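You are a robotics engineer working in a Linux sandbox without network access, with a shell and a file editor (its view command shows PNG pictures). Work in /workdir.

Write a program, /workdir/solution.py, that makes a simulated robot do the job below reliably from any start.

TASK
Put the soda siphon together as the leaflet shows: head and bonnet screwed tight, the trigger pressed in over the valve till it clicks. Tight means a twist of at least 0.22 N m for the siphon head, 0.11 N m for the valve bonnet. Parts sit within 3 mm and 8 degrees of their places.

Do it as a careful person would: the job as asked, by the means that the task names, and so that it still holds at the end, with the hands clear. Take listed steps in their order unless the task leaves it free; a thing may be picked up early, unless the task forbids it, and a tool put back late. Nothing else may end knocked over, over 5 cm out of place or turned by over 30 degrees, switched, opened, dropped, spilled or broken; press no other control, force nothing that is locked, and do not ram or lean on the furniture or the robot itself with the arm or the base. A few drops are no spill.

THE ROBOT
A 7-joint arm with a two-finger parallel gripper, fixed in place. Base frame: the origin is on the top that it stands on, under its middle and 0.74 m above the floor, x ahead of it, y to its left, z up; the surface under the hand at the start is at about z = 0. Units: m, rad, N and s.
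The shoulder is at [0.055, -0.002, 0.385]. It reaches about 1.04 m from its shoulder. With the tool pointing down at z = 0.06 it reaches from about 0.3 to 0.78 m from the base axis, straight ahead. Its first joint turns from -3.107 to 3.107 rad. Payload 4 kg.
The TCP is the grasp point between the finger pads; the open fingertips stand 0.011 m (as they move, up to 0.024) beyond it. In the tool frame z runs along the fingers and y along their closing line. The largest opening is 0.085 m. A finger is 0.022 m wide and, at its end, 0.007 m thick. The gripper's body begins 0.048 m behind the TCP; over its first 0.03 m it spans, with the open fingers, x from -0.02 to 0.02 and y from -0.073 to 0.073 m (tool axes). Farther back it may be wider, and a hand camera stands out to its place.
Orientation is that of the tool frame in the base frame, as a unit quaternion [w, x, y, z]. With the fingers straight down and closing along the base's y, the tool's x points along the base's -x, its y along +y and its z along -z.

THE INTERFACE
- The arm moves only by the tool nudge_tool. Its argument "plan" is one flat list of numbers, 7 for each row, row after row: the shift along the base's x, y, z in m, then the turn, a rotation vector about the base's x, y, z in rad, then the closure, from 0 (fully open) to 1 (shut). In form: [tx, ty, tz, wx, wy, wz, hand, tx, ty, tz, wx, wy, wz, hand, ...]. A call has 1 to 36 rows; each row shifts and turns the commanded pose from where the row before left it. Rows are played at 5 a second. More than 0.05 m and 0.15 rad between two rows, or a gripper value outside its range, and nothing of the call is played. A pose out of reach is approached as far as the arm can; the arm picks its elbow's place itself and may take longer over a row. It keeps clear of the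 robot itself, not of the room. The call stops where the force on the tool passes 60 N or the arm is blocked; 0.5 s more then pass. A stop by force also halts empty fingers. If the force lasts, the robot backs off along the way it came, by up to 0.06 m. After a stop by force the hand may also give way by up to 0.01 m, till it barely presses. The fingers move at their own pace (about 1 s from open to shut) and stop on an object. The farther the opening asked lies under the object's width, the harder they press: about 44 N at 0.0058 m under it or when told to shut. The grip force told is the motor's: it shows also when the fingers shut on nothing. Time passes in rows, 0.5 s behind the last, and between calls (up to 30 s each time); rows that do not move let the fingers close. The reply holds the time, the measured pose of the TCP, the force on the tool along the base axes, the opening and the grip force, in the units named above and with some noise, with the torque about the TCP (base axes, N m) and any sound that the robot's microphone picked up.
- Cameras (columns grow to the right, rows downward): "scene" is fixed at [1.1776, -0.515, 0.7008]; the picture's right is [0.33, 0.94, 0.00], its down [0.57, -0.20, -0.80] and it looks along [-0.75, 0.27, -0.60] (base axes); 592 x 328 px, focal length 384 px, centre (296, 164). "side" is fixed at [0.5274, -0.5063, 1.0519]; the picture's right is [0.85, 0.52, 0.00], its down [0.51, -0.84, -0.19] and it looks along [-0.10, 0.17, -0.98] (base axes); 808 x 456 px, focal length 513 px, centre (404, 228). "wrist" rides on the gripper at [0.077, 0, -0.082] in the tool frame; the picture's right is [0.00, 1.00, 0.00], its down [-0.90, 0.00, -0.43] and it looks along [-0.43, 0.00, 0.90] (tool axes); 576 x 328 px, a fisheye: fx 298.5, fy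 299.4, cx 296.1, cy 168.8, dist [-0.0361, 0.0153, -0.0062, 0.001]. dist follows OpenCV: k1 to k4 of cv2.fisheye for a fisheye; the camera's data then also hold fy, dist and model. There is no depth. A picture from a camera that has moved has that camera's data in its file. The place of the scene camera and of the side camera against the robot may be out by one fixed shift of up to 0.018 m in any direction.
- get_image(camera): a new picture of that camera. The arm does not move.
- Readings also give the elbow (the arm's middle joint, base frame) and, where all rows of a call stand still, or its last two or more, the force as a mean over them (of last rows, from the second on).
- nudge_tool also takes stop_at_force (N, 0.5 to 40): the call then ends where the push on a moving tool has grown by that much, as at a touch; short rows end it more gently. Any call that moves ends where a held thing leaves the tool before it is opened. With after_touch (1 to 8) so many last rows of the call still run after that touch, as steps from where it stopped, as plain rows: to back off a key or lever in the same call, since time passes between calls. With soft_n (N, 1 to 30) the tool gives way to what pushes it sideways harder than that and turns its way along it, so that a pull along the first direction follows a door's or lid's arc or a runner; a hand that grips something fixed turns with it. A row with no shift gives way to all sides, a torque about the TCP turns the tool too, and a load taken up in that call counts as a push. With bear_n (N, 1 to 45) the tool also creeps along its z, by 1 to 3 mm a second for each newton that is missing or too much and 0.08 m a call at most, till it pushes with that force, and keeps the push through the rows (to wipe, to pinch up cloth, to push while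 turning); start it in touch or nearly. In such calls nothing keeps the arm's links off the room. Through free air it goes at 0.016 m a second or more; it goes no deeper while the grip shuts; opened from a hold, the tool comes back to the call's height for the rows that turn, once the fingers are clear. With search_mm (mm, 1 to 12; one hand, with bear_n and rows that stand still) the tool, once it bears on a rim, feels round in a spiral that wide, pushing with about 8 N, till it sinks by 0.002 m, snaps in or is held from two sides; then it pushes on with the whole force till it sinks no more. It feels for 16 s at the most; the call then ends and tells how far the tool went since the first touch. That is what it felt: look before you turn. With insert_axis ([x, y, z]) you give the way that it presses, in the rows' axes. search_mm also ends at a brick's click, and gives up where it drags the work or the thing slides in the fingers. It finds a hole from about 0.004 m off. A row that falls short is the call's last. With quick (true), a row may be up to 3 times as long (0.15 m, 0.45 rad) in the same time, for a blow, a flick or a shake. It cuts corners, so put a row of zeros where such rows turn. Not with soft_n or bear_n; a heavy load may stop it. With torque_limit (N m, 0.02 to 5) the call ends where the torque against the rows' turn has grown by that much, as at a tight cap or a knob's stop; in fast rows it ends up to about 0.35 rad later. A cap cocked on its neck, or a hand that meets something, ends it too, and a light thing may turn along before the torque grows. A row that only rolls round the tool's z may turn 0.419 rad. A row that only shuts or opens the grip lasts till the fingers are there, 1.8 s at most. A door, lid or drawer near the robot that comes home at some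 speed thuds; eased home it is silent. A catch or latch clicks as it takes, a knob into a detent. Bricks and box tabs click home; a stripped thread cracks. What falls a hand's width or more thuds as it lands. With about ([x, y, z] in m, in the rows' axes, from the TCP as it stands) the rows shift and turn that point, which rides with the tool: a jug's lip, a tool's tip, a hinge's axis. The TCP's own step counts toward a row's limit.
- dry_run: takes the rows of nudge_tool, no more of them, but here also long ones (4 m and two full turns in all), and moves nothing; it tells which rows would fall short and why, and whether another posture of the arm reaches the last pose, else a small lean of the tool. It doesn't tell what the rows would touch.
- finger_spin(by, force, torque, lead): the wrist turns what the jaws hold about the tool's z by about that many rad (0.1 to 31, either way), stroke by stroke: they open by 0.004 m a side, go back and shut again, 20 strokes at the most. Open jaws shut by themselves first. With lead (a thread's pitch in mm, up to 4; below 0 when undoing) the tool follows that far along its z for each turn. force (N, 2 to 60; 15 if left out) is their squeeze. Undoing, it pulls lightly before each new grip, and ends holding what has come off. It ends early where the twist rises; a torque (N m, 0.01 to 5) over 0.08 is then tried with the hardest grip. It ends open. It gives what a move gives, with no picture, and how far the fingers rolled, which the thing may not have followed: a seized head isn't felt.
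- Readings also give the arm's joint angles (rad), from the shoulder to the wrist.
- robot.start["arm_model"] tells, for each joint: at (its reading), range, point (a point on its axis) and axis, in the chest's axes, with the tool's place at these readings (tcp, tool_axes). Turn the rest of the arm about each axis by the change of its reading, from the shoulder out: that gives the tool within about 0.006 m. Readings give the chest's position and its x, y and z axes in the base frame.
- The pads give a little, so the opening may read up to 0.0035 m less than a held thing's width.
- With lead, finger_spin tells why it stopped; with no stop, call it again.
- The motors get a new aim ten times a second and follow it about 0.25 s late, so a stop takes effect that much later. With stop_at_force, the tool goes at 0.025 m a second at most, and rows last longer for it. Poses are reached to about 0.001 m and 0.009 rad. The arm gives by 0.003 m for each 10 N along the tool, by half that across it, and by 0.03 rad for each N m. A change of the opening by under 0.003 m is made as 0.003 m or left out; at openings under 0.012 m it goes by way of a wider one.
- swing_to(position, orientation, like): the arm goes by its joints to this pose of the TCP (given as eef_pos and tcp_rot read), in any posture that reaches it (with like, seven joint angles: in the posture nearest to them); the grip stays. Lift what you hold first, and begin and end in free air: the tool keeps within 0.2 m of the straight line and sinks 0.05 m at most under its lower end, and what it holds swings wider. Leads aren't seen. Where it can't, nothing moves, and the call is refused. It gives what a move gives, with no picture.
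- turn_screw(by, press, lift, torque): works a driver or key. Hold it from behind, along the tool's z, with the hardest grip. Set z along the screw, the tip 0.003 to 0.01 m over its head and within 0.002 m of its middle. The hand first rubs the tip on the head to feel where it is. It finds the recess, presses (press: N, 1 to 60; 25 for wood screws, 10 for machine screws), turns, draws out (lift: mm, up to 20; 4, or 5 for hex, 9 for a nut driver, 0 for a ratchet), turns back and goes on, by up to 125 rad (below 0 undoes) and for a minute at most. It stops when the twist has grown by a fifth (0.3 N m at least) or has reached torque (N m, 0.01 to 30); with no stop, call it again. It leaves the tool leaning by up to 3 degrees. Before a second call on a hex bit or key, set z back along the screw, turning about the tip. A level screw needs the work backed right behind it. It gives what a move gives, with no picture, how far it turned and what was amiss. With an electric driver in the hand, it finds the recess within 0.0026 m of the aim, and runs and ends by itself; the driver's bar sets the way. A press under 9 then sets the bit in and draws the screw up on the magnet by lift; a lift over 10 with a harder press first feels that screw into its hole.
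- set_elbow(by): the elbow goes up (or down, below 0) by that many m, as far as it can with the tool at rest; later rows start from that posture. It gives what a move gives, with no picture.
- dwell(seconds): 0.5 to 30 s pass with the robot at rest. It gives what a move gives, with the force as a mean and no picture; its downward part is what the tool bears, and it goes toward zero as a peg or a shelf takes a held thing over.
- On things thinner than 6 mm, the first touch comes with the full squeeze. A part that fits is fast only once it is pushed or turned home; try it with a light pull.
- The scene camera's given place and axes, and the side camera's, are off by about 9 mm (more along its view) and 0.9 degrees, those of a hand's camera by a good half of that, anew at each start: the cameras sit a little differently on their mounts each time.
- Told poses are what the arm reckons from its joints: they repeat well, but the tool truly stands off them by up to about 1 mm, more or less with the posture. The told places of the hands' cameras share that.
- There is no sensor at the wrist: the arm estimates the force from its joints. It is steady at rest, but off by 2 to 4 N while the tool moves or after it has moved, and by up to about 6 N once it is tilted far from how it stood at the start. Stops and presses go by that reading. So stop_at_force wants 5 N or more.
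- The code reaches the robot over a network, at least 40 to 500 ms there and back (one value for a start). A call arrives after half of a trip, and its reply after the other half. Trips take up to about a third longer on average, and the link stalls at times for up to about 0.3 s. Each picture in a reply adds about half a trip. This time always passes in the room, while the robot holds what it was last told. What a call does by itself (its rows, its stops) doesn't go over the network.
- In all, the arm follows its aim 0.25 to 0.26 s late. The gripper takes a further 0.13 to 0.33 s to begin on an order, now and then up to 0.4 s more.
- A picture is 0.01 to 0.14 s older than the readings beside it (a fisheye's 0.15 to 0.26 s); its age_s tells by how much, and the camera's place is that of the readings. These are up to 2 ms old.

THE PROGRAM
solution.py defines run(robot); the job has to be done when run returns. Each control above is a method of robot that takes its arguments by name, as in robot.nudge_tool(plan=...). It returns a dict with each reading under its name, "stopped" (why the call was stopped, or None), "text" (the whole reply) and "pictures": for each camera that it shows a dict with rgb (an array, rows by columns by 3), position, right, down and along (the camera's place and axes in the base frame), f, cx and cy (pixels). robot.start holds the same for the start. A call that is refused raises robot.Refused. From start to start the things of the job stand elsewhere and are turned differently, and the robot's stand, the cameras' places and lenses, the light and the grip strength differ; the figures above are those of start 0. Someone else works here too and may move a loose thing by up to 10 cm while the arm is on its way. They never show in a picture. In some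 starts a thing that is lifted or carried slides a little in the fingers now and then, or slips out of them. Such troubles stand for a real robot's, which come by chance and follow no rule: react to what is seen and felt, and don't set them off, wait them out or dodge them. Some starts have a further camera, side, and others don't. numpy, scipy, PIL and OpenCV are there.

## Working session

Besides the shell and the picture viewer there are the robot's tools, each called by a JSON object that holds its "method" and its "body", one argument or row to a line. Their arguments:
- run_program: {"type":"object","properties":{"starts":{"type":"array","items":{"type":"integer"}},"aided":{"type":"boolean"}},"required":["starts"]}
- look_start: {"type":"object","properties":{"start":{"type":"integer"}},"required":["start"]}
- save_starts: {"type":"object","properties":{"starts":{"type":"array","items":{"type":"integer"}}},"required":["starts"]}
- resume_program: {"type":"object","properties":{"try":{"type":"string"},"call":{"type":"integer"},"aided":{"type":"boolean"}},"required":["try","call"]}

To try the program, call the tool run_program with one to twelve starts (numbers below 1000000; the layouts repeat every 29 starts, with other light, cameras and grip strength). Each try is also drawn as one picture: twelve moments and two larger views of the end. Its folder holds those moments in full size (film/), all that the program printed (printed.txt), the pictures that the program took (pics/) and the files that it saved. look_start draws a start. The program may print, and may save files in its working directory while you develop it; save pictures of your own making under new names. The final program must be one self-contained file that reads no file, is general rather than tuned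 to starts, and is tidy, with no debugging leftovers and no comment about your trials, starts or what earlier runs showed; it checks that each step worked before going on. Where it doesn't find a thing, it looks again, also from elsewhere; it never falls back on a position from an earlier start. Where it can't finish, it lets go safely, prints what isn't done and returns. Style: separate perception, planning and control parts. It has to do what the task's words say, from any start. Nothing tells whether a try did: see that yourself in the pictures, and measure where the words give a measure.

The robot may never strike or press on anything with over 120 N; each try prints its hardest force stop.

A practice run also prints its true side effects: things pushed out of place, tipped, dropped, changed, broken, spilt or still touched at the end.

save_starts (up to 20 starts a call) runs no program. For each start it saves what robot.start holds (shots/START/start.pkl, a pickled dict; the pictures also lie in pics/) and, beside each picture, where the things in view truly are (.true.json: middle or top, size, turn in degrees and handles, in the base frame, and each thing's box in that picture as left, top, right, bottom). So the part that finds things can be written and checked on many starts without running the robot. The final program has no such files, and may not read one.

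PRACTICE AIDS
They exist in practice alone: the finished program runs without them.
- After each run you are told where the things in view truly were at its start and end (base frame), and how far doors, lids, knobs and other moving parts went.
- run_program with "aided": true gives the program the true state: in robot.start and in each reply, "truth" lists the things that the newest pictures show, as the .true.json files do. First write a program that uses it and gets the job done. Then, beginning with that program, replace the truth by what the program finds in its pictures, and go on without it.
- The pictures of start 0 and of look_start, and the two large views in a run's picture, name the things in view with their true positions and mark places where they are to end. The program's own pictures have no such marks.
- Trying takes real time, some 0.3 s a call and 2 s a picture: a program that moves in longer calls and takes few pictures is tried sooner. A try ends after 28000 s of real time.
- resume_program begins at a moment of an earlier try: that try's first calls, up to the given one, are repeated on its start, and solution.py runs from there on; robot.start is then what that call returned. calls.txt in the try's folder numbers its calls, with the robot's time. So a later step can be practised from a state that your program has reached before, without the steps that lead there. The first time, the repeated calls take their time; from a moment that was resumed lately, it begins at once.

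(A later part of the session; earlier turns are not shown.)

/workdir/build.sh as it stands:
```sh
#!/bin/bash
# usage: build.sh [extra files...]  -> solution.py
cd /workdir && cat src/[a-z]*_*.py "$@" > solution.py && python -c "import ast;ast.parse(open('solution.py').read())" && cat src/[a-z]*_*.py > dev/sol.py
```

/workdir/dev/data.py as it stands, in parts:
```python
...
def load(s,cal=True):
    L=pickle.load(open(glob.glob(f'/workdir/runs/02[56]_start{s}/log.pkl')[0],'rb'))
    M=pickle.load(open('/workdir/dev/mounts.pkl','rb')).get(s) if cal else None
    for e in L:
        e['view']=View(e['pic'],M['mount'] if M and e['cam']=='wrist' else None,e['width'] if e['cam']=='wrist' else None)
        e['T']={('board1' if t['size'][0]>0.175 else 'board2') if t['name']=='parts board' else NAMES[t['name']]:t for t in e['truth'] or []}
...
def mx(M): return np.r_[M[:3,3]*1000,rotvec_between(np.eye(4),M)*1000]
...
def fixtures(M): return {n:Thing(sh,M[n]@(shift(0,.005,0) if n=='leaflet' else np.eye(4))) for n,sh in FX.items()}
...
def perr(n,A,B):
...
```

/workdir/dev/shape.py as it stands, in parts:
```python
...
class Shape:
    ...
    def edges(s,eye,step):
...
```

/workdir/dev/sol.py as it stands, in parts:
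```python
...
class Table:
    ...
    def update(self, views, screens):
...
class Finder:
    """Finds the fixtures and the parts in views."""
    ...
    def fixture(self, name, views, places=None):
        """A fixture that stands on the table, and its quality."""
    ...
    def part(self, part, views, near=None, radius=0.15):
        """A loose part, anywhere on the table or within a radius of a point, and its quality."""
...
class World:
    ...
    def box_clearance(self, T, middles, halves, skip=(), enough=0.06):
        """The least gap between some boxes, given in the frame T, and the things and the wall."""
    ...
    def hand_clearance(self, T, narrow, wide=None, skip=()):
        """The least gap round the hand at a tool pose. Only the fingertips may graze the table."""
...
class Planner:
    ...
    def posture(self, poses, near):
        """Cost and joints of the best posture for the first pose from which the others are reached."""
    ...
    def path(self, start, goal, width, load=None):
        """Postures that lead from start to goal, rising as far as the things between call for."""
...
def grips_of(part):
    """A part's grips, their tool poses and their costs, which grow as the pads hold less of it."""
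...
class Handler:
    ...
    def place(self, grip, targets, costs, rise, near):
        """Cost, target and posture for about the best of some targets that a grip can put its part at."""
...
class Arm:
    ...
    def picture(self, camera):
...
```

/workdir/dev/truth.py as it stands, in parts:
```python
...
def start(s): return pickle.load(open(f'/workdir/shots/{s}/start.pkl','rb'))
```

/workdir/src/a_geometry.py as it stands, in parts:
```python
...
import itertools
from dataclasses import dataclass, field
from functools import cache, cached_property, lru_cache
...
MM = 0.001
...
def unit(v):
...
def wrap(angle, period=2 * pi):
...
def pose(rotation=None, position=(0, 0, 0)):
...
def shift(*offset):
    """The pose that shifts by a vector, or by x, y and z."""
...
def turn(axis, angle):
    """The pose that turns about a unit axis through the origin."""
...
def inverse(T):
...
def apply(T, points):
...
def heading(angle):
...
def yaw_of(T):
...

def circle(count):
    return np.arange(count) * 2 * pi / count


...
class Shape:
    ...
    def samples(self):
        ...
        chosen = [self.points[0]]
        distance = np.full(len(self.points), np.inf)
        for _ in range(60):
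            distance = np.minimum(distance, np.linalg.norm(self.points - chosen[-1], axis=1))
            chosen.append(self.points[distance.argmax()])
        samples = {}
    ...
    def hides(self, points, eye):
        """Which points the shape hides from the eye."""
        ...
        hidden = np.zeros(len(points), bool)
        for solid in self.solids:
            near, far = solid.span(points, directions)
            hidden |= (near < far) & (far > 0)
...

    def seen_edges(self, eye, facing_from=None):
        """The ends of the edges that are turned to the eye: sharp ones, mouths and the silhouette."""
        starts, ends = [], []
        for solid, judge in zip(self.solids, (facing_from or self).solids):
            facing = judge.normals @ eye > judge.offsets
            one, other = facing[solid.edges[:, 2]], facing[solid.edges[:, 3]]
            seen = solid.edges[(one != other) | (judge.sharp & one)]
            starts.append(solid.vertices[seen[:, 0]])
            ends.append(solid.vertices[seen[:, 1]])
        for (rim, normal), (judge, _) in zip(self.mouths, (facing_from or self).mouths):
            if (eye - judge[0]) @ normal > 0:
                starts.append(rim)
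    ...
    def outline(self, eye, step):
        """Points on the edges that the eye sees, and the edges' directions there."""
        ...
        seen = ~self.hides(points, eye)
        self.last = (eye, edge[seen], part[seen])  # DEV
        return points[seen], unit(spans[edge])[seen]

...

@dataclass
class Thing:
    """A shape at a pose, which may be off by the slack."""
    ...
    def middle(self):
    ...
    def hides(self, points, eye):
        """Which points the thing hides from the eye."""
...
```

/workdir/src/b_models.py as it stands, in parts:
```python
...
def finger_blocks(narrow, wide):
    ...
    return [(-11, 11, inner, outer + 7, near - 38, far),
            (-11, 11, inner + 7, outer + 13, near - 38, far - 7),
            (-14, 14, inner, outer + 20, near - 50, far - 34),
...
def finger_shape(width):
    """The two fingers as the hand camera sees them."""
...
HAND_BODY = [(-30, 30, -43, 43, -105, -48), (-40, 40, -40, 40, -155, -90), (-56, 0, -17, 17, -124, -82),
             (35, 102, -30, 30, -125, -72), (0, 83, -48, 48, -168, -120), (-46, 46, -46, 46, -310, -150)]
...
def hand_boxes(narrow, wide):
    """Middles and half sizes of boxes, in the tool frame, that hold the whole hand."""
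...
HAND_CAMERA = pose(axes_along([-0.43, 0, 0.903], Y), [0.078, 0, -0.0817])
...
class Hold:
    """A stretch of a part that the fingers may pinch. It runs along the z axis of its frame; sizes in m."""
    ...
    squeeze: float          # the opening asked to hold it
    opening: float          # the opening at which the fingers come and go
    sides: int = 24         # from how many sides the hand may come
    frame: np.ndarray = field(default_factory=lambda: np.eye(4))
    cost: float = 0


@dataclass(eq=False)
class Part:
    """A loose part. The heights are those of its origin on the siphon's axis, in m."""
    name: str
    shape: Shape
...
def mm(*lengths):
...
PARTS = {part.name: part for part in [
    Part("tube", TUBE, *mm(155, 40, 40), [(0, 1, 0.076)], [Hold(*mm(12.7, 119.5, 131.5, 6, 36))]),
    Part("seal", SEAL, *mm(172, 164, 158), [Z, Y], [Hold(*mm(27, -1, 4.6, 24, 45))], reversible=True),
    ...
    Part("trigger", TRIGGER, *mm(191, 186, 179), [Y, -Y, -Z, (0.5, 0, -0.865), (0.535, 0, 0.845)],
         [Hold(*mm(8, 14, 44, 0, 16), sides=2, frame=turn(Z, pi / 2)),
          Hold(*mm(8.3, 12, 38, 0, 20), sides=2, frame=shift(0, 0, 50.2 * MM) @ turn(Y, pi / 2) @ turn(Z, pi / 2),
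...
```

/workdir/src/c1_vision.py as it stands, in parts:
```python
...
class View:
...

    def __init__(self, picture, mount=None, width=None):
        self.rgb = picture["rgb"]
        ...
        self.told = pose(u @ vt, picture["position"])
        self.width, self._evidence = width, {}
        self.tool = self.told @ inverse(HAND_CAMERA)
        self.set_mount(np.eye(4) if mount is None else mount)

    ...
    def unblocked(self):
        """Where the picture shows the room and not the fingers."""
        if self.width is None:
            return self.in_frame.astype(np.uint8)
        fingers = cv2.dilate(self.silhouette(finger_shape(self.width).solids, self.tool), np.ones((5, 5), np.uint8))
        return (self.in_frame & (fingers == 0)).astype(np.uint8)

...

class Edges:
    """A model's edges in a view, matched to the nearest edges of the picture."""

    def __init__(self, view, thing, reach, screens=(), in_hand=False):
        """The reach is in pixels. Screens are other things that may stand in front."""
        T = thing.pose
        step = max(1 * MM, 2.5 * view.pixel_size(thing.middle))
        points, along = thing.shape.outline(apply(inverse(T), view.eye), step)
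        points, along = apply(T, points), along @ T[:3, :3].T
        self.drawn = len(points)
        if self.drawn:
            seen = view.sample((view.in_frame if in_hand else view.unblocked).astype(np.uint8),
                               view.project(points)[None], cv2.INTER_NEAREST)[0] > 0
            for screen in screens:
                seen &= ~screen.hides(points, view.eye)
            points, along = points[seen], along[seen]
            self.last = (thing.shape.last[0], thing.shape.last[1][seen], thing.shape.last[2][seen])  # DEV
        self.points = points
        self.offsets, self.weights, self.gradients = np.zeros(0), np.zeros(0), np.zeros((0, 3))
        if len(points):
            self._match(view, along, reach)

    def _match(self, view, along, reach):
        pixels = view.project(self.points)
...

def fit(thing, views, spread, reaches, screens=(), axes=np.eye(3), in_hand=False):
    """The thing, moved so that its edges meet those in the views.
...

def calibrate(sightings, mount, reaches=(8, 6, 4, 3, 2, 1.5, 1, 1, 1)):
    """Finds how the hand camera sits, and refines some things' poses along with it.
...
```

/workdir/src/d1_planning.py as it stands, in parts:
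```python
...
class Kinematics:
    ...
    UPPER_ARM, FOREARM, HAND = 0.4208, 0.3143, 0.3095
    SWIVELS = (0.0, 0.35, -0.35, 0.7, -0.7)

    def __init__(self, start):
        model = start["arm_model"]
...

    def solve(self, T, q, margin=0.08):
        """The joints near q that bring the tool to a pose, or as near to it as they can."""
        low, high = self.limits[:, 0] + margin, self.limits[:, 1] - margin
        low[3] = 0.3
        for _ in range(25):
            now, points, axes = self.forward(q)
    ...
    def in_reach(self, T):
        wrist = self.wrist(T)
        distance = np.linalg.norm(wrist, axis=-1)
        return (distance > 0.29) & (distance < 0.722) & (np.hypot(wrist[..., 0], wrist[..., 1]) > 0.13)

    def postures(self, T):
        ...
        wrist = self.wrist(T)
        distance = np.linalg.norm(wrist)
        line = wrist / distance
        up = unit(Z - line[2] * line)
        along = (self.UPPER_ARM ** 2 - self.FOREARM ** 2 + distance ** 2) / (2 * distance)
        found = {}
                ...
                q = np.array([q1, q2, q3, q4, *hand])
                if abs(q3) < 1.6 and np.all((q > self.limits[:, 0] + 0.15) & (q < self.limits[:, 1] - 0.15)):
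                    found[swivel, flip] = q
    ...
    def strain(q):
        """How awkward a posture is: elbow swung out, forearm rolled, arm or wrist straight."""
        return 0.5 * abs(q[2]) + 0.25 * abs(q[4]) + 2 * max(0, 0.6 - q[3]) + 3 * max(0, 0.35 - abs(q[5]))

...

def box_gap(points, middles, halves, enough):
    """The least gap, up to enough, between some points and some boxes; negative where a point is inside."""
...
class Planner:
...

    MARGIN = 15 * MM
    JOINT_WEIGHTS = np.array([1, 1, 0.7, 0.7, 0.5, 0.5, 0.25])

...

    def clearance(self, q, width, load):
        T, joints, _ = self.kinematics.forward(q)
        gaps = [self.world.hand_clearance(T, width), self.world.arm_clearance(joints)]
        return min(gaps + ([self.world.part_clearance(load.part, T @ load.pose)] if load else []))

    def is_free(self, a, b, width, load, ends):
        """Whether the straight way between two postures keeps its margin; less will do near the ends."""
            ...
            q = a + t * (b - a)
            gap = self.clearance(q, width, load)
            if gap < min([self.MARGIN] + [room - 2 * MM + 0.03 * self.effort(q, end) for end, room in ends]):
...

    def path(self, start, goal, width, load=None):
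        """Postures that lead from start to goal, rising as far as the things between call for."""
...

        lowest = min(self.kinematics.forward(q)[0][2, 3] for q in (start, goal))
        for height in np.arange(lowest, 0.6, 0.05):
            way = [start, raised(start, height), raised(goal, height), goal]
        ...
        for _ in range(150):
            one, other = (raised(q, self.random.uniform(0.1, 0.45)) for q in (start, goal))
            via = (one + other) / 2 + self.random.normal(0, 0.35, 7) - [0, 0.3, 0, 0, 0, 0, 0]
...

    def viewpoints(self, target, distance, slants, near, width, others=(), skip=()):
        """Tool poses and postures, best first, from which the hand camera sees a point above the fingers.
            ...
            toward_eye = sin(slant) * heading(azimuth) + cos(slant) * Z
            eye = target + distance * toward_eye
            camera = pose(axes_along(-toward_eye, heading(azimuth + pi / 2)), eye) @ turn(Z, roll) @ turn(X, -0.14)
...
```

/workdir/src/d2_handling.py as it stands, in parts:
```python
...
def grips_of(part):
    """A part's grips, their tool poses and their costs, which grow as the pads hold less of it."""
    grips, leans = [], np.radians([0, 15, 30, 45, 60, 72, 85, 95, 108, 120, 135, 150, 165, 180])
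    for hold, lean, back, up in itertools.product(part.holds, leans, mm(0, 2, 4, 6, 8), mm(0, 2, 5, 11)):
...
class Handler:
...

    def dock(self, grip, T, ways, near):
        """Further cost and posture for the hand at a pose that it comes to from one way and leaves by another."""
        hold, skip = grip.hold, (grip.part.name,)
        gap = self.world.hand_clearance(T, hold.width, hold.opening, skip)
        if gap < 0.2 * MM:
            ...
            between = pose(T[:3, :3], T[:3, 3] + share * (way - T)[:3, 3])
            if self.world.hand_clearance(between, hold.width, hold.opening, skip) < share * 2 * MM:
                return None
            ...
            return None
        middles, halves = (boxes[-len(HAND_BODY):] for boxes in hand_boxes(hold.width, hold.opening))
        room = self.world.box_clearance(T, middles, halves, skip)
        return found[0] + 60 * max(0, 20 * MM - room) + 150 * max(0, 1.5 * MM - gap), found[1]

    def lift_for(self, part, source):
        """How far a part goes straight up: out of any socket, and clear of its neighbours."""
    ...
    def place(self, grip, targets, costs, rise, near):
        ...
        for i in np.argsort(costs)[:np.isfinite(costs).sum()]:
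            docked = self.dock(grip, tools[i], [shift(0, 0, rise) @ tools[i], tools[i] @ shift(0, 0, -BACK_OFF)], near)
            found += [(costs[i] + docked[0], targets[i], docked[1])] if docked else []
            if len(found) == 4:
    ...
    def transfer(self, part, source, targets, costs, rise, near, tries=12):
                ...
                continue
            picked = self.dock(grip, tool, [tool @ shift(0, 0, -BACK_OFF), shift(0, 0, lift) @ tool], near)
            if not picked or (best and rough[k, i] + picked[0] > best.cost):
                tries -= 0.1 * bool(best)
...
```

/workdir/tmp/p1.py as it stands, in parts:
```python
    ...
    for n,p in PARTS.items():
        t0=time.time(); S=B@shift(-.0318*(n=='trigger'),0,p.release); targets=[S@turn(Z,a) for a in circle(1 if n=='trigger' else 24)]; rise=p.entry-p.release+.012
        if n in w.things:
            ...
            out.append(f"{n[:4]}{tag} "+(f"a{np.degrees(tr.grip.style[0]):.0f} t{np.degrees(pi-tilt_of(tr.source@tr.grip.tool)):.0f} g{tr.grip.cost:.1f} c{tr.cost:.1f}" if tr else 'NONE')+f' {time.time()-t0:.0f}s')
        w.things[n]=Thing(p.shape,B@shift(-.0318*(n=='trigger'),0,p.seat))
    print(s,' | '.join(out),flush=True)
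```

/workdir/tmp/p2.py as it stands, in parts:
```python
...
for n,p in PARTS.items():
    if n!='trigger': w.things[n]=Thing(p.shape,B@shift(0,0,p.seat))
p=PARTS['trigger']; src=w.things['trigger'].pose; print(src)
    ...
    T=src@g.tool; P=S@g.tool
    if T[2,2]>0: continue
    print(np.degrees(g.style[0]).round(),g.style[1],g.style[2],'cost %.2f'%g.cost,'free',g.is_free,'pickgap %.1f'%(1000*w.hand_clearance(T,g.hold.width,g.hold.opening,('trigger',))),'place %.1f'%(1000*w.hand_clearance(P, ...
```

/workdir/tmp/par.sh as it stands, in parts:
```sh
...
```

```bash
cd /workdir && python - <<'EOF'
import re
p='src/b_models.py'; s=open(p).read()
s=s.replace("(-11, 11, inner + 7, outer + 13, near - 38, far - 7),","(-8, 8, inner + 7, outer + 12.5, near - 38, far - 7),")
s=s.replace("""    opening: float          # the opening at which the fingers come and go
    sides: int = 24         # from how many sides the hand may come
    frame: np.ndarray = field(default_factory=lambda: np.eye(4))
    cost: float = 0
""","""    opening: float          # the opening at which the fingers come
    sides: int = 24         # from how many sides the hand may come
    frame: np.ndarray = field(default_factory=lambda: np.eye(4))
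    cost: float = 0

    @property
    def loose(self):
        \"\"\"The opening at which the fingers let go and leave.\"\"\"
        return max(12.5 * MM, 1.15 * self.width + 3 * MM)
""")
s=s.replace("Hold(*mm(8, 14, 44, 0, 16), sides=2","Hold(*mm(8, 13.2, 44, 0, 16), sides=2")
open(p,'w').write(s)
p='src/d2_handling.py'; s=open(p).read()
s=s.replace('''    def dock(self, grip, T, ways, near):
        """Further cost and posture for the hand at a pose that it comes to from one way and leaves by another."""
        hold, skip = grip.hold, (grip.part.name,)
        gap = self.world.hand_clearance(T, hold.width, hold.opening, skip)''','''    def dock(self, grip, opening, T, ways, near):
        """Further cost and posture for the hand at a pose that it comes to from one way and leaves by another."""
        hold, skip = grip.hold, (grip.part.name,)
        gap = self.world.hand_clearance(T, hold.width, opening, skip)''')
s=s.replace("if self.world.hand_clearance(between, hold.width, hold.opening, skip) < share * 2 * MM:","if self.world.hand_clearance(between, hold.width, opening, skip) < min(gap, share * 2 * MM):")
s=s.replace("for boxes in hand_boxes(hold.width, hold.opening))\n        room","for boxes in hand_boxes(hold.width, opening))\n        room")
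s=s.replace('''            docked = self.dock(grip, tools[i], [shift(0, 0, rise) @ tools[i], tools[i] @ shift(0, 0, -BACK_OFF)], near)
''','''            ways = [shift(0, 0, rise) @ tools[i], tools[i] @ shift(0, 0, -BACK_OFF)]
            docked = self.dock(grip, grip.hold.loose, tools[i], ways, near)
''')
s=s.replace('''            picked = self.dock(grip, tool, [tool @ shift(0, 0, -BACK_OFF), shift(0, 0, lift) @ tool], near)
''','''            ways = [tool @ shift(0, 0, -BACK_OFF), shift(0, 0, lift) @ tool]
            picked = self.dock(grip, grip.hold.opening, tool, ways, near)
''')
open(p,'w').write(s)
p='tmp/p1.py'; s=open(p).read()
s=s.replace("w.things[n]=Thing(p.shape,B@shift(-.0318*(n=='trigger'),0,p.seat))","w.things[n]=Thing(p.shape,B@shift(-.0318*(n=='trigger'),0,p.seat),0)")
s=s.replace("circle(1 if n=='trigger' else 24)","(circle(24) if p.is_round else [0.3*(n=='head')])")
open(p,'w').write(s)
p='tmp/p2.py'; s=open(p).read()
s=s.replace("Thing(p.shape,B@shift(0,0,p.seat))","Thing(p.shape,B@shift(0,0,p.seat),0)").replace("P,g.hold.width,g.hold.opening","P,g.hold.width,g.hold.loose").replace("if T[2,2]>0: continue","if T[2,2]>0 or not g.is_free or g.style[0]>1.5: continue")
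open(p,'w').write(s)
EOF
./build.sh && OMP_NUM_THREADS=1 python tmp/p2.py 0 | head -40
```

```text
[[ 0.09  0.   -1.    0.55]
 [-1.    0.   -0.09 -0.13]
 [ 0.    1.    0.    0.01]
 [ 0.    0.    0.    1.  ]]
60.0 0.004 0.0 cost 0.16 free True pickgap -1.8 place -2.0 reach True 7 [ 0.   18.08 35.07] [-0.   -0.87 -0.5 ]
60.0 0.006 0.0 cost 0.53 free True pickgap 0.2 place -0.9 reach True 7 [ 0.   20.08 35.07] [-0.   -0.87 -0.5 ]
60.0 0.008 0.0 cost 1.16 free True pickgap 2.2 place -0.9 reach True 7 [ 0.   22.08 35.07] [-0.   -0.87 -0.5 ]
60.0 0.008 0.002 cost 1.20 free True pickgap 2.2 place -0.9 reach True 8 [ 0.   22.08 37.07] [-0.   -0.87 -0.5 ]
72.0 0.0 0.0 cost 0.00 free True pickgap -3.1 place -2.6 reach True 5 [ 0.   16.79 31.29] [-0.   -0.95 -0.31]
72.0 0.0 0.002 cost 0.04 free True pickgap -3.1 place -2.5 reach True 5 [ 0.   16.79 33.29] [-0.   -0.95 -0.31]
72.0 0.002 0.0 cost 0.08 free True pickgap -1.1 place -2.5 reach True 5 [ 0.   18.79 31.29] [-0.   -0.95 -0.31]
72.0 0.002 0.002 cost 0.12 free True pickgap -1.1 place -2.1 reach True 5 [ 0.   18.79 33.29] [-0.   -0.95 -0.31]
72.0 0.004 0.0 cost 0.16 free True pickgap 0.9 place -2.8 reach True 5 [ 0.   20.79 31.29] [-0.   -0.95 -0.31]
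72.0 0.004 0.002 cost 0.20 free True pickgap 0.9 place -0.9 reach True 5 [ 0.   20.79 33.29] [-0.   -0.95 -0.31]
72.0 0.006 0.0 cost 0.73 free True pickgap 2.9 place -3.4 reach True 5 [ 0.   22.79 31.29] [-0.   -0.95 -0.31]
72.0 0.006 0.002 cost 0.77 free True pickgap 2.9 place -1.5 reach True 5 [ 0.   22.79 33.29] [-0.   -0.95 -0.31]
72.0 0.008 0.0 cost 1.57 free True pickgap 4.9 place -4.1 reach True 5 [ 0.   24.79 31.29] [-0.   -0.95 -0.31]
72.0 0.008 0.002 cost 1.61 free True pickgap 4.9 place -2.2 reach True 5 [ 0.   24.79 33.29] [-0.   -0.95 -0.31]
85.0 0.0 0.0 cost 0.00 free True pickgap -0.2 place -29.4 reach True 4 [ 0.   18.39 26.31] [-0.   -1.   -0.09]
85.0 0.0 0.002 cost 0.04 free True pickgap -0.2 place -27.4 reach True 4 [ 0.   18.39 28.31] [-0.   -1.   -0.09]
85.0 0.0 0.005 cost 0.10 free True pickgap -0.2 place -25.2 reach True 4 [ 0.   18.39 31.31] [-0.   -1.   -0.09]
85.0 0.002 0.0 cost 0.08 free True pickgap 1.8 place -29.6 reach True 4 [ 0.   20.39 26.31] [-0.   -1.   -0.09]
85.0 0.002 0.002 cost 0.12 free True pickgap 1.8 place -27.6 reach True 4 [ 0.   20.39 28.31] [-0.   -1.   -0.09]
85.0 0.002 0.005 cost 0.18 free True pickgap 1.8 place -27.2 reach True 5 [ 0.   20.39 31.31] [-0.   -1.   -0.09]
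85.0 0.004 0.0 cost 0.16 free True pickgap 3.8 place -29.8 reach True 5 [ 0.   22.39 26.31] [-0.   -1.   -0.09]
85.0 0.004 0.002 cost 0.20 free True pickgap 3.8 place -29.0 reach True 5 [ 0.   22.39 28.31] [-0.   -1.   -0.09]
85.0 0.004 0.005 cost 0.26 free True pickgap 3.8 place -29.2 reach True 5 [ 0.   22.39 31.31] [-0.   -1.   -0.09]
85.0 0.006 0.0 cost 0.73 free True pickgap 5.8 place -30.8 reach True 5 [ 0.   24.39 26.31] [-0.   -1.   -0.09]
85.0 0.006 0.002 cost 0.77 free True pickgap 5.8 place -31.0 reach True 5 [ 0.   24.39 28.31] [-0.   -1.   -0.09]
85.0 0.006 0.005 cost 0.90 free True pickgap 5.8 place -31.2 reach True 5 [ 0.   24.39 31.31] [-0.   -1.   -0.09]
```

```bash
cd /workdir && python - <<'EOF'
p='src/b_models.py'; s=open(p).read()
s=s.replace("return max(12.5 * MM, 1.15 * self.width + 3 * MM)","return 1.15 * self.width + 3 * MM")
open(p,'w').write(s)
p='src/d2_handling.py'; s=open(p).read()
s=s.replace("[0, 15, 30, 45, 60, 72, 85, 95, 108, 120, 135, 150, 165, 180]","[0, 15, 30, 45, 60, 66, 72, 80, 90, 100, 108, 120, 135, 150, 165, 180]")
old=s[s.index("    def dock("):s.index("    def lift_for(")]
new='''    def dock(self, grip, T, ways, near, placing):
        """Further cost and posture for the hand at a pose that it comes to from one way and leaves by another.

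        As they let go, the fingers may brush what stands beside the part.
        """
        hold, skip = grip.hold, (grip.part.name,)
        opening, least = (hold.loose, -1.5 * MM) if placing else (hold.opening, 0.2 * MM)
        gap = self.world.hand_clearance(T, hold.width, opening, skip)
        if gap < least:
            return None
        middles, halves = (boxes[-len(HAND_BODY):] for boxes in hand_boxes(hold.width, opening))
        room = self.world.box_clearance(T, middles, halves, skip)
        if room < 5 * MM:
            return None
        for way, share in itertools.product(ways, (0.4, 1)):
            between = pose(T[:3, :3], T[:3, 3] + share * (way - T)[:3, 3])
            if self.world.hand_clearance(between, hold.width, opening, skip) < least + (share - 0.4) * 2 * MM:
                return None
        found = self.planner.posture([*ways, T], near)
        return found and (found[0] + 60 * max(0, 20 * MM - room) + 150 * max(0, 1.5 * MM - gap), found[1])

'''
s=s.replace(old,new)
s=s.replace("self.dock(grip, grip.hold.loose, tools[i], ways, near)","self.dock(grip, tools[i], ways, near, placing=True)")
s=s.replace("self.dock(grip, grip.hold.opening, tool, ways, near)","self.dock(grip, tool, ways, near, placing=False)")
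open(p,'w').write(s)
EOF
./build.sh && cat > tmp/par2.sh <<'EOF'
#!/bin/bash
export OMP_NUM_THREADS=1; cd /workdir; s=$1; shift; (python $s $(seq -s, 0 14) "$@" > tmp/a.txt 2>&1 & python $s $(seq -s, 15 28) "$@" > tmp/b.txt 2>&1; wait); cat tmp/a.txt tmp/b.txt
EOF
chmod +x tmp/par2.sh; timeout 550 tmp/par2.sh tmp/p1.py
```

```text
0 tube a0 t0 g0.0 c0.8 0s | seal a0 t0 g0.0 c1.3 0s | head a60 t41 g0.1 c3.3 1s | stem a15 t15 g0.2 c1.1 0s | spri a0 t0 g0.0 c0.5 0s | bonn a15 t15 g0.2 c1.3 0s | trig a66 t24 g0.6 c3.8 1s
1 tube a0 t0 g0.0 c0.7 0s | seal a0 t0 g0.0 c1.4 0s | head* a100 t1 g0.0 c0.7 4s | stem* a108 t13 g1.2 c3.0 0s | spri a0 t0 g0.0 c1.7 0s | bonn a15 t15 g0.2 c0.9 0s | trig* a90 t21 g0.0 c2.0 2s
2 tube a45 t45 g0.0 c1.4 0s | seal a45 t45 g0.0 c1.4 0s | head a80 t25 g0.1 c2.8 0s | stem a0 t0 g0.0 c0.9 0s | spri a0 t0 g0.0 c0.6 0s | bonn a30 t30 g0.3 c1.4 0s | trig* a90 t0 g0.0 c0.9 1s
3 tube a15 t15 g0.4 c1.2 0s | seal a0 t0 g0.0 c1.3 0s | head* a120 t21 g0.0 c1.5 12s | stem a0 t0 g0.0 c1.2 0s | spri a0 t0 g0.0 c1.5 0s | bonn a0 t0 g0.0 c1.6 0s | trig a66 t24 g0.6 c4.2 1s
4 tube a45 t45 g0.0 c1.5 0s | seal a45 t45 g0.0 c1.5 0s | head* a108 t16 g0.0 c0.8 1s | stem a0 t0 g0.0 c0.5 0s | spri a15 t15 g0.4 c1.3 0s | bonn a0 t0 g0.0 c0.6 0s | trig* a72 t18 g1.2 c2.8 0s
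5 tube a45 t45 g0.0 c1.3 0s | seal a45 t45 g0.0 c1.3 0s | head a60 t41 g0.1 c3.4 0s | stem a0 t0 g0.0 c0.4 0s | spri a0 t0 g0.0 c1.5 0s | bonn a0 t0 g0.0 c0.5 0s | trig a66 t24 g0.6 c3.3 0s
6 tube a15 t15 g0.4 c1.4 0s | seal a0 t0 g0.0 c1.2 0s | head a60 t41 g0.1 c2.4 1s | stem a0 t0 g0.0 c0.8 0s | spri a0 t0 g0.0 c0.5 0s | bonn a0 t0 g0.0 c0.9 0s | trig a60 t30 g0.5 c3.0 0s
7 tube a45 t45 g0.0 c1.5 0s | seal a45 t45 g0.0 c1.5 0s | head* a100 t28 g0.1 c1.4 1s | stem a15 t15 g0.2 c1.1 0s | spri a0 t0 g0.0 c0.5 0s | bonn a0 t0 g0.0 c0.4 0s | trig a66 t24 g0.7 c3.6 1s
8 tube a0 t0 g0.0 c0.7 0s | seal a0 t0 g0.0 c1.0 0s | head* a100 t1 g0.0 c0.9 3s | stem a0 t0 g0.0 c0.4 0s | spri a15 t15 g0.4 c1.1 0s | bonn a0 t0 g0.0 c0.4 0s | trig* a90 t0 g0.1 c1.1 1s
9 tube a15 t15 g0.4 c1.1 0s | seal a0 t0 g0.0 c1.5 0s | head* a108 t16 g0.0 c1.4 13s | stem a0 t0 g0.0 c1.7 0s | spri a45 t45 g0.0 c1.6 0s | bonn a0 t0 g0.0 c0.8 0s | trig* a90 t0 g0.0 c1.5 2s
10 tube a0 t0 g0.0 c0.9 0s | seal a45 t45 g0.0 c1.6 0s | head* a108 t16 g0.0 c0.8 11s | stem a0 t0 g0.0 c1.5 0s | spri a15 t15 g0.4 c1.7 0s | bonn a0 t0 g0.0 c0.5 0s | trig a66 t24 g0.6 c4.2 0s
11 tube a0 t0 g0.0 c0.8 0s | seal a0 t0 g0.0 c1.8 0s | head a60 t41 g0.5 c3.9 1s | stem a0 t0 g0.0 c1.5 0s | spri a45 t45 g0.0 c1.8 0s | bonn a0 t0 g0.0 c0.6 0s | trig a66 t24 g0.7 c3.9 1s
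12 tube a15 t15 g0.4 c1.3 0s | seal a45 t45 g0.0 c1.7 0s | head* a135 t38 g0.0 c1.8 57s | stem a0 t0 g0.0 c1.2 0s | spri a0 t0 g0.0 c1.4 0s | bonn a0 t0 g0.0 c1.0 0s | trig* a90 t0 g0.0 c2.5 1s
13 tube a0 t0 g0.0 c0.5 0s | seal a0 t0 g0.0 c0.5 0s | head* a100 t1 g0.0 c0.5 3s | stem a0 t0 g0.0 c0.7 0s | spri a0 t0 g0.0 c0.4 0s | bonn a0 t0 g0.0 c0.8 0s | trig a66 t24 g0.6 c3.5 0s
14 tube a0 t0 g0.0 c0.6 0s | seal a0 t0 g0.0 c0.9 0s | head* a135 t38 g0.0 c1.9 17s | stem a0 t0 g0.0 c0.4 0s | spri a0 t0 g0.0 c0.6 0s | bonn a0 t0 g0.0 c0.5 0s | trig a60 t26 g1.2 c3.9 0s
15 tube a0 t0 g0.0 c0.7 0s | seal a0 t0 g0.0 c1.1 0s | head a60 t41 g0.1 c2.9 1s | stem a0 t0 g0.0 c0.4 0s | spri a0 t0 g0.0 c0.5 0s | bonn a0 t0 g0.0 c0.5 0s | trig* a60 t30 g1.5 c3.4 0s
16 tube a45 t45 g0.0 c1.4 0s | seal a0 t0 g0.0 c1.8 0s | head* a100 t1 g0.0 c0.9 3s | stem a0 t0 g0.0 c0.5 0s | spri a0 t0 g0.0 c0.7 0s | bonn a0 t0 g0.0 c0.5 0s | trig* a90 t14 g0.0 c1.8 1s
17 tube a45 t45 g0.0 c1.4 0s | seal a0 t0 g0.0 c1.8 0s | head* a108 t18 g0.0 c1.2 3s | stem a0 t0 g0.0 c0.4 0s | spri a45 t45 g0.0 c1.9 0s | bonn a15 t15 g0.2 c1.1 0s | trig* a90 t0 g0.1 c0.6 2s
18 tube a15 t15 g0.4 c1.2 0s | seal a45 t45 g0.0 c1.5 0s | head* a120 t26 g0.0 c2.4 21s | stem a0 t0 g0.0 c0.8 0s | spri a0 t0 g0.0 c0.4 0s | bonn a0 t0 g0.0 c1.1 0s | trig a60 t30 g0.5 c3.8 0s
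19 tube a45 t45 g0.0 c1.5 0s | seal a0 t0 g0.0 c1.7 0s | head* a135 t36 g0.0 c1.6 29s | stem a0 t0 g0.0 c1.2 0s | spri a0 t0 g0.0 c0.8 0s | bonn a0 t0 g0.0 c0.6 0s | trig* a108 t18 g0.4 c2.0 1s
20 tube a0 t0 g0.0 c0.7 0s | seal a0 t0 g0.0 c1.3 0s | head a60 t41 g0.1 c3.0 1s | stem a0 t0 g0.0 c1.1 0s | spri a0 t0 g0.0 c0.5 0s | bonn a15 t15 g0.2 c1.2 0s | trig a66 t24 g0.6 c3.2 1s
21 tube a0 t0 g0.0 c1.0 0s | seal a0 t0 g0.0 c1.6 0s | head* a100 t1 g0.1 c0.9 2s | stem a0 t0 g0.0 c0.5 0s | spri a0 t0 g0.0 c0.6 0s | bonn a15 t15 g0.2 c0.9 0s | trig a66 t18 g0.2 c2.9 0s
22 tube a0 t0 g0.0 c0.7 0s | seal a0 t0 g0.0 c1.5 0s | head* a108 t16 g0.0 c1.2 10s | stem a0 t0 g0.0 c0.5 0s | spri a0 t0 g0.0 c0.6 0s | bonn a0 t0 g0.0 c1.0 0s | trig* a108 t18 g0.3 c1.6 1s
23 tube a0 t0 g0.0 c0.9 0s | seal a0 t0 g0.0 c1.7 0s | head a60 t41 g0.5 c3.7 1s | stem a0 t0 g0.0 c1.5 0s | spri a0 t0 g0.0 c0.6 0s | bonn a0 t0 g0.0 c0.5 0s | trig* a90 t0 g0.0 c2.0 3s
24 tube a15 t15 g0.4 c1.3 0s | seal a0 t0 g0.0 c1.8 0s | head* a100 t28 g0.1 c1.3 1s | stem a0 t0 g0.0 c0.7 0s | spri a0 t0 g0.0 c0.5 0s | bonn a15 t15 g0.2 c1.3 0s | trig* a90 t0 g0.0 c1.2 1s
25 tube a15 t15 g0.4 c1.0 0s | seal a0 t0 g0.0 c0.7 0s | head* a135 t38 g0.0 c1.9 63s | stem* a100 t5 g0.2 c1.7 1s | spri a0 t0 g0.0 c1.0 0s | bonn a0 t0 g0.0 c1.6 0s | trig a60 t30 g0.5 c3.1 1s
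26 tube a15 t15 g0.4 c1.1 0s | seal a0 t0 g0.0 c1.8 0s | head a80 t25 g0.1 c3.4 1s | stem a0 t0 g0.0 c0.4 0s | spri a0 t0 g0.0 c0.4 0s | bonn a30 t30 g0.3 c1.4 0s | trig a66 t24 g0.6 c3.0 0s
27 tube a15 t15 g0.4 c1.2 0s | seal a45 t45 g0.0 c1.4 0s | head* a100 t1 g0.0 c0.5 3s | stem a45 t45 g0.0 c2.3 0s | spri a0 t0 g0.0 c1.7 0s | bonn a30 t30 g0.3 c1.6 0s | trig* a90 t0 g0.1 c1.7 2s
28 tube a15 t15 g0.4 c1.3 0s | seal a0 t0 g0.0 c1.5 0s | head a90 t19 g0.0 c2.7 0s | stem a0 t0 g0.0 c0.5 0s | spri a0 t0 g0.0 c0.7 0s | bonn a0 t0 g0.0 c0.5 0s | trig* a90 t0 g0.0 c1.2 1s
```

```bash
cd /workdir && cat > tmp/p3.py <<'EOF'
import sys; sys.path[:0]=['dev','tmp']
from p1 import *
for s in map(int,sys.argv[1].split(',')):
    st,w,pl,h,B=setup(s); q=pl.posture([shift(B[0,3],B[1,3],.3)@turn(X,pi)],np.array(st['joint angles']))[1]
    p=PARTS['trigger']; grips,tools,costs=grips_of(p)
    G=[g for g in grips if g.hold is p.holds[0] and g.tool[1,2]<0 and g.style[2]<=.002 and (round(np.degrees(g.style[0])),round(g.style[1]*1000)) in ((66,6),(72,4),(80,4),(90,2)) and g.is_free]
    row=''; t0=time.time(); rad=atan2(B[1,3],B[0,3]-.06)
    for a in circle(24):
        H=shift(B[:3,3])@turn(Z,rad+a+pi/2)   # hand points along heading(rad+a)
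        for n,pp in PARTS.items():
            if n!='trigger': w.things[n]=Thing(pp.shape,H@shift(0,0,pp.seat),0)
        c=[(r[0]+g.cost) for g in G for r in [h.place(g,np.array([H@shift(-.0318,0,p.release)]),0,.017,q)] if r]
        row+='%d'%min(9,min(c)*2-2) if c else '.'
    print('%2d'%s,row[12:]+'|'+row[:12],'r %.2f'%hypot(B[0,3]-.06,B[1,3]),'leaf %.0f'%np.degrees(wrap(yaw_of(B)+pi/2-rad)),len(G),round(time.time()-t0,1))
EOF
timeout 550 tmp/par2.sh tmp/p3.py; python - <<'EOF'
import pickle
print(pickle.load(open('/workdir/shots/0/start.pkl','rb'))['arm_model']['range'])
EOF
```

```text
 0 .....23333..|..322112.... r 0.46 leaf 122 16 0.7
 1 .....23232..|..322112.... r 0.46 leaf 108 16 0.7
 2 .....3..233.|..22111..... r 0.54 leaf 110 16 0.6
 3 .....21122..|..322..3.... r 0.49 leaf -89 16 0.7
 4 .....23323..|..22111..... r 0.50 leaf 119 16 0.7
 5 ....32223...|...22112.... r 0.41 leaf 110 16 0.8
 6 .....11223..|..332..2.... r 0.42 leaf -95 16 0.7
 7 .....23223..|..221113.... r 0.49 leaf 112 16 0.7
 8 .....23323..|..22111..... r 0.50 leaf 119 16 0.7
 9 ....31223...|...22112.... r 0.42 leaf 125 16 0.8
10 ....31223...|...22112.... r 0.42 leaf 125 16 0.8
11 ....22223...|...321112... r 0.37 leaf 112 16 1.0
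12 .....211223.|..32..2..... r 0.53 leaf -111 16 0.6
13 .....22233..|..322112.... r 0.46 leaf 122 16 0.7
14 .....22233..|..322112.... r 0.46 leaf 108 16 0.8
15 ........23..|..22111..... r 0.50 leaf 118 16 0.7
16 .....2.333..|..321112.... r 0.48 leaf 105 16 0.7
17 .....23333..|..322112.... r 0.48 leaf 113 16 0.7
18 ....3...4...|...22112.... r 0.42 leaf 126 16 0.8
19 ........44..|..322112.... r 0.47 leaf 102 16 0.7
20 .....23333..|..322112.... r 0.46 leaf 122 16 0.7
21 ........23..|..22111..... r 0.55 leaf 116 16 0.6
22 ....21223...|...321113... r 0.39 leaf 119 16 0.9
23 ....21223...|...321112... r 0.37 leaf 112 16 1.0
24 .....3.323..|..22111..... r 0.53 leaf 107 16 0.6
25 .....211223.|..444....... r 0.53 leaf -111 16 0.6
26 ......3222..|..22111..... r 0.51 leaf 106 16 0.7
27 .....23333..|..322112.... r 0.46 leaf 122 16 0.7
28 ......32223.|..22111..... r 0.52 leaf 105 16 0.7
[[-3.05433, 3.05433], [-2.19911, 2.19911], [-3.05433, 3.05433], [0.03491, 2.53073], [-3.05433, 3.05433], [-2.04204, 2.04204], [-3.05433, 3.05433]]
```

```bash
cd /workdir && python - <<'EOF'
p='src/a_geometry.py'; s=open(p).read()
s=s.replace("    def seen_edges(self, eye, facing_from=None):","    def seen_edges(self, eye):")
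s=s.replace("""        for solid, judge in zip(self.solids, (facing_from or self).solids):
            facing = judge.normals @ eye > judge.offsets""","""        for solid in self.solids:
            facing = solid.normals @ eye > solid.offsets""")
s=s.replace("(judge.sharp & one)","(solid.sharp & one)")
s=s.replace("""        for (rim, normal), (judge, _) in zip(self.mouths, (facing_from or self).mouths):
            if (eye - judge[0]) @ normal > 0:""","""        for rim, normal in self.mouths:
            if (eye - rim[0]) @ normal > 0:""")
s=s.replace("        self.last = (eye, edge[seen], part[seen])  # DEV\n","")
s=s.replace("from dataclasses import dataclass, field","from dataclasses import dataclass, field, replace")
s=s.replace('''def circle(count):''','''def pointing_down(yaw):
    """The tool's axes with the fingers straight down and the camera toward this heading."""
    return turn(Z, yaw) @ turn(X, pi)


def distance(a, b):
    return float(np.linalg.norm(np.subtract(a, b)))


def circle(count):''')
open(p,'w').write(s)

p='src/c1_vision.py'; s=open(p).read()
s=s.replace("            self.last = (thing.shape.last[0], thing.shape.last[1][seen], thing.shape.last[2][seen])  # DEV\n","")
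s=s.replace("def __init__(self, picture, mount=None, width=None):","def __init__(self, picture, mount=None, fingers=None):")
s=s.replace("""        self.width, self._evidence = width, {}
        self.tool = self.told @ inverse(HAND_CAMERA)
""","""        self.fingers, self._evidence = fingers, {}
""")
s=s.replace("""        if self.width is None:
            return self.in_frame.astype(np.uint8)
        fingers = cv2.dilate(self.silhouette(finger_shape(self.width).solids, self.tool), np.ones((5, 5), np.uint8))
""","""        if self.fingers is None:
            return self.in_frame.astype(np.uint8)
        fingers = cv2.dilate(self.silhouette(self.fingers.shape.solids, self.fingers.pose), np.ones((3, 3), np.uint8))
""")
old=s[s.index("class Edges:"):s.index("    def _match(")]
new='''class Edges:
    """A model's edges in a view, matched to the nearest edges of the picture."""

    def __init__(self, view, thing, reach, screens=()):
        """The reach is in pixels. Screens are other things that may stand in front."""
        T = thing.pose
        step = max(1 * MM, 2.5 * view.pixel_size(thing.middle))
        points, along = thing.shape.outline(apply(inverse(T), view.eye), step)
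        points, along = apply(T, points), along @ T[:3, :3].T
        if len(points):
            seen = view.shows(points)
            for screen in screens:
                seen &= ~screen.hides(points, view.eye)
            points, along = points[seen], along[seen]
        self.points = points
        self.offsets, self.weights, self.gradients = np.zeros(0), np.zeros(0), np.zeros((0, 3))
        if len(points):
            self._match(view, along, reach)

'''
s=s.replace(old,new)
old=s[s.index("def fit("):s.index("def calibrate(")]
new='''def fit(thing, views, spread, reaches, screens=(), frame=None):
    """The thing, moved so that its edges meet those in the views.

    The spread tells how far its pose may be off: three shifts and three turns, in the frame
    if one is given, else along the base's axes and about the thing's middle.
    """
    frame = shift(thing.middle) if frame is None else frame
    basis, about = np.kron(np.eye(2), frame[:3, :3]) * spread, frame[:3, 3]
    moved, so_far = thing, np.zeros(6)
    for reach in reaches:
        found = [Edges(view, moved, reach, screens) for view in views]
        J = np.vstack([edges.jacobian(about + basis[:3] @ so_far) for edges in found]) @ basis
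        offsets = np.concatenate([edges.offsets for edges in found])
        weights = np.concatenate([edges.weights / max(1, edges.weights.sum() / 40) for edges in found]) / reach ** 2
        so_far += np.linalg.solve(J.T @ (J * weights[:, None]) + np.eye(6), J.T @ (weights * offsets) - so_far)
        moved = Thing(thing.shape, nudged(thing.pose, basis @ so_far, about), thing.slack)
    return moved


def edge_match(thing, views, screens=()):
    """From 0 to 1: how well the views bear out the thing's edges."""
    weights = np.concatenate([Edges(view, thing, 1, screens).weights for view in views])
    return weights.sum() / (len(weights) + 3)


'''
s=s.replace(old,new)
open(p,'w').write(s)

p='src/d1_planning.py'; s=open(p).read()
s=s.replace("""    def solve(self, T, q, margin=0.08):
        \"\"\"The joints near q that bring the tool to a pose, or as near to it as they can.\"\"\"
        low, high = self.limits[:, 0] + margin, self.limits[:, 1] - margin
        low[3] = 0.3
""","""    def solve(self, T, q):
        \"\"\"The joints near q that bring the tool to a pose, or as near to it as they can.\"\"\"
        low, high = self.limits[:, 0] + self.SPARE / 2, self.limits[:, 1] - self.SPARE / 2
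        low[3] = 0.3
""")
s=s.replace("    SWIVELS = (0.0, 0.35, -0.35, 0.7, -0.7)\n","    SWIVELS = (0.0, 0.35, -0.35, 0.7, -0.7)\n    SPARE = np.array([0.15, 0.15, 0.15, 0.07, 0.15, 0.12, 0.15])\n")
s=s.replace("""        distance = np.linalg.norm(wrist, axis=-1)
        return (distance > 0.29) & (distance < 0.722)""","""        span = np.linalg.norm(wrist, axis=-1)
        return (span > 0.266) & (span < 0.722)""")
s=s.replace("""        distance = np.linalg.norm(wrist)
        line = wrist / distance
        up = unit(Z - line[2] * line)
        along = (self.UPPER_ARM ** 2 - self.FOREARM ** 2 + distance ** 2) / (2 * distance)""","""        span = np.linalg.norm(wrist)
        line = wrist / span
        up = unit(Z - line[2] * line)
        along = (self.UPPER_ARM ** 2 - self.FOREARM ** 2 + span ** 2) / (2 * span)""")
s=s.replace("np.all((q > self.limits[:, 0] + 0.15) & (q < self.limits[:, 1] - 0.15))","np.all(np.minimum(q - self.limits[:, 0], self.limits[:, 1] - q) > self.SPARE)")
s=s.replace('''        """How awkward a posture is: elbow swung out, forearm rolled, arm or wrist straight."""
        return 0.5 * abs(q[2]) + 0.25 * abs(q[4]) + 2 * max(0, 0.6 - q[3]) + 3 * max(0, 0.35 - abs(q[5]))''','''        """How awkward a posture is: elbow swung out, forearm rolled, arm straight or folded, wrist straight."""
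        return 0.5 * abs(q[2]) + 0.25 * abs(q[4]) + 2 * max(0, 0.6 - q[3], q[3] - 2.3) + 3 * max(0, 0.35 - abs(q[5]))''')
old=s[s.index("@dataclass\nclass Load:"):s.index("def box_gap(")]
s=s.replace(old,"")
s=s.replace("""    def clearance(self, q, width, load):""","""    def clearance(self, q, width, grip):""")
s=s.replace("([self.world.part_clearance(load.part, T @ load.pose)] if load else [])","([self.world.part_clearance(grip.part, T @ inverse(grip.tool))] if grip else [])")
s=s.replace("width, load, ends","width, grip, ends").replace("self.clearance(q, width, load)","self.clearance(q, width, grip)").replace("width, load=None","width, grip=None")
s=s.replace("""        lowest = min(self.kinematics.forward(q)[0][2, 3] for q in (start, goal))
        for height in np.arange(lowest, 0.6, 0.05):""","""        for height in np.arange(self.CRUISE, 0.6, 0.05):""")
s=s.replace("    MARGIN = 15 * MM\n","    MARGIN, CRUISE = 15 * MM, 0.12\n")
s=s.replace("self.random.uniform(0.1, 0.45)","self.random.uniform(self.CRUISE, 0.45)")
s=s.replace("def viewpoints(self, target, distance, slants","def viewpoints(self, target, gap, slants").replace("eye = target + distance * toward_eye","eye = target + gap * toward_eye")
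open(p,'w').write(s)

p='src/a_geometry.py'; s=open(p).read()
s=s.replace("""        distance = np.full(len(self.points), np.inf)
        for _ in range(60):
            distance = np.minimum(distance, np.linalg.norm(self.points - chosen[-1], axis=1))
            chosen.append(self.points[distance.argmax()])""","""        gaps = np.full(len(self.points), np.inf)
        for _ in range(60):
            gaps = np.minimum(gaps, np.linalg.norm(self.points - chosen[-1], axis=1))
            chosen.append(self.points[gaps.argmax()])""")
open(p,'w').write(s)

p='dev/data.py'; s=open(p).read()
s=s.replace("e['width'] if e['cam']=='wrist' else None)","Thing(finger_shape(e['width']),e['tool']) if e['cam']=='wrist' else None)")
open(p,'w').write(s)
EOF
./build.sh; cat > tmp/c1.py <<'EOF'
import sys; sys.path[:0]=['dev','tmp']
from data import *
for s in map(int,sys.argv[1].split(',')):
    L,M=load(s,cal=False); M=pickle.load(open('/workdir/dev/mounts.pkl','rb'))[s]; F=fixtures(M); t0=time.time()
    V=[e['view'] for e in L if e['tag']=='over0.34']; N=[e['view'] for e in L if e['tag']=='over0.205']
    w=World(); f=Finder(w); out=[]
    b1,q1=f.fixture('bottle',V[:1]); b,q=f.fixture('bottle',V); out.append('b1 %.2f %.1f b %.2f %.1f'%(q1,perr('bottle',b1.pose,F['bottle'].pose)[0],q,perr('bottle',b.pose,F['bottle'].pose)[0]))
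    w.things['bottle']=b; LEVEL=np.array([.01,.01,0,0,0,.1])
    m=calibrate([(b,LEVEL,V)],np.eye(4)); out.append(str(mx(inverse(M['mount'])@m).round(0)))
    h,q=f.fixture('holder',V,[b.middle]); w.things['holder']=h
    m=calibrate([(b,LEVEL,V),(h,LEVEL,V)],m); out.append('h %.2f '%q+str(mx(inverse(M['mount'])@m).round(0)))
    for v in V+N: v.set_mount(m)
    f.table.update(V,[])
    l,q=f.fixture('leaflet',V); out.append('leaf %.2f %.0f/%.0f'%(q,*perr('leaflet',l.pose,F['leaflet'].pose)) if l else 'noleaf')
    m=calibrate([(b,LEVEL,V+N),(h,LEVEL,V+N)],m,(2,1.5,1,1,1)); out.append(str(mx(inverse(M['mount'])@m).round(1))+' %.2f e%.2f'%(perr('bottle',b.pose,F['bottle'].pose)[0],edge_match(b,V+N,[h])))
    print(s,' | '.join(out),round(time.time()-t0))
EOF
tmp/par.sh tmp/c1.py
```

```text
0 b1 1.20 5.5 b 0.41 4.7 | [  2.  -1.  -0.  -2. -10.  18.] | h 1.12 [  3.  -0.  -0.  -1. -16.  30.] | leaf 1.60 9/1 | [  3.7  -0.2  -0.2  -0.5 -19.7  40.4] 0.04 e0.73 1
1 b1 1.31 4.9 b 0.71 4.2 | [ -2.   1.   0.   4.  11. -23.] | h 1.28 [ -7.   0.   0.   1.  37. -77.] | leaf 1.58 26/5 | [ -5.    0.2  -0.3   0.8  27.1 -56.3] 0.01 e0.81 1
2 b1 1.28 4.7 b 0.55 1.1 | [ -2.   1.   1.   3.  13. -25.] | h 1.22 [ -7.   1.   1.  -1.  40. -83.] | leaf 1.55 26/5 | [ 1.3 -0.2 -0.  -0.5 -7.3 16.4] 0.06 e0.80 1
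3 b1 1.45 3.9 b 0.77 0.3 | [ 1.  2.  1.  5. -8. 18.] | h 1.24 [-0.  0.  1.  1.  2. -2.] | leaf 1.33 3/2 | [ 1.1  0.2  0.3  0.7 -5.5 11.5] 0.02 e0.81 1
4 b1 1.31 2.7 b 0.93 0.3 | [ -3.   1.   1.   3.  18. -37.] | h 1.18 [ -7.   0.   1.   1.  41. -85.] | leaf 1.65 27/6 | [ 1.7  0.1  0.1  0.2 -9.9 21.7] 0.07 e0.75 1
5 b1 1.43 1.0 b 1.25 0.1 | [  3.   0.  -0.  -0. -19.  41.] | h 1.28 [  6.  -0.  -0.  -1. -34.  73.] | leaf 1.57 21/4 | [  9.1   0.6   0.1  -0.3 -51.  106.8] 0.10 e0.79 1
6 b1 1.16 6.5 b 0.70 0.7 | [-0. -0.  1. -1.  3. -5.] | h 1.16 [ 1.  1.  1.  1. -4.  9.] | leaf 1.57 2/0 | [ 1.5  0.   0.1 -0.4 -9.1 21.5] 0.47 e0.77 1
7 b1 1.15 9.1 b 0.27 0.8 | [-11. -19. -15. -55.  26.   8.] | h 1.14 [ -4.  -0.  -0.  -0.  23. -46.] | leaf 1.53 16/3 | [ -6.9  -0.7  -0.3  -1.2  39.6 -82.5] 0.05 e0.77 1
8 b1 1.34 4.0 b 0.72 0.3 | [  2.   1.   1.   2. -10.  21.] | h 1.25 [  3.  -0.   0.  -0. -18.  38.] | leaf 1.43 13/2 | [  7.4  -0.1  -0.   -0.5 -42.   89.2] 0.04 e0.80 1
9 b1 1.19 8.9 b 0.28 2.4 | [  2. -13.  -4. -43.  -7.   3.] | h 0.69 [ -2.   0.   1.   1.  10. -19.] | leaf 1.63 6/1 | [ 0.7 -0.1 -0.  -0.5 -3.7  6.8] 0.05 e0.72 1
12 b1 1.37 5.0 b 0.63 1.4 | [ 0. -0.  0.  0. -2.  5.] | h 1.25 [  2.  -0.   0.  -0. -12.  26.] | leaf 1.50 10/2 | [ 1.1 -0.1  0.2 -0.1 -6.6 15.3] 0.05 e0.78 1
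14 b1 1.23 8.5 b 0.30 6.5 | [ -4.  -9.   1. -28. -22.  99.] | h 0.66 [ 1.  0. -0. -1. -7. 18.] | leaf 1.59 5/1 | [ 1.3  0.4 -0.2  0.3 -7.5 17.1] 0.02 e0.78 1
16 b1 1.32 5.3 b 0.72 1.3 | [ 1.  0.  0.  0. -6. 11.] | h 1.24 [ 1. -0.  0. -1. -7. 13.] | leaf 1.58 3/1 | [  4.4   0.2   0.3   0.1 -25.9  56. ] 0.68 e0.78 1
19 b1 1.34 3.7 b 0.91 0.6 | [  2.  -0.   0.  -1. -12.  26.] | h 1.24 [  3.  -0.  -0.  -1. -17.  34.] | leaf 1.51 8/2 | [  2.2   0.   -0.4  -0.3 -11.5  23.6] 0.07 e0.78 1
```

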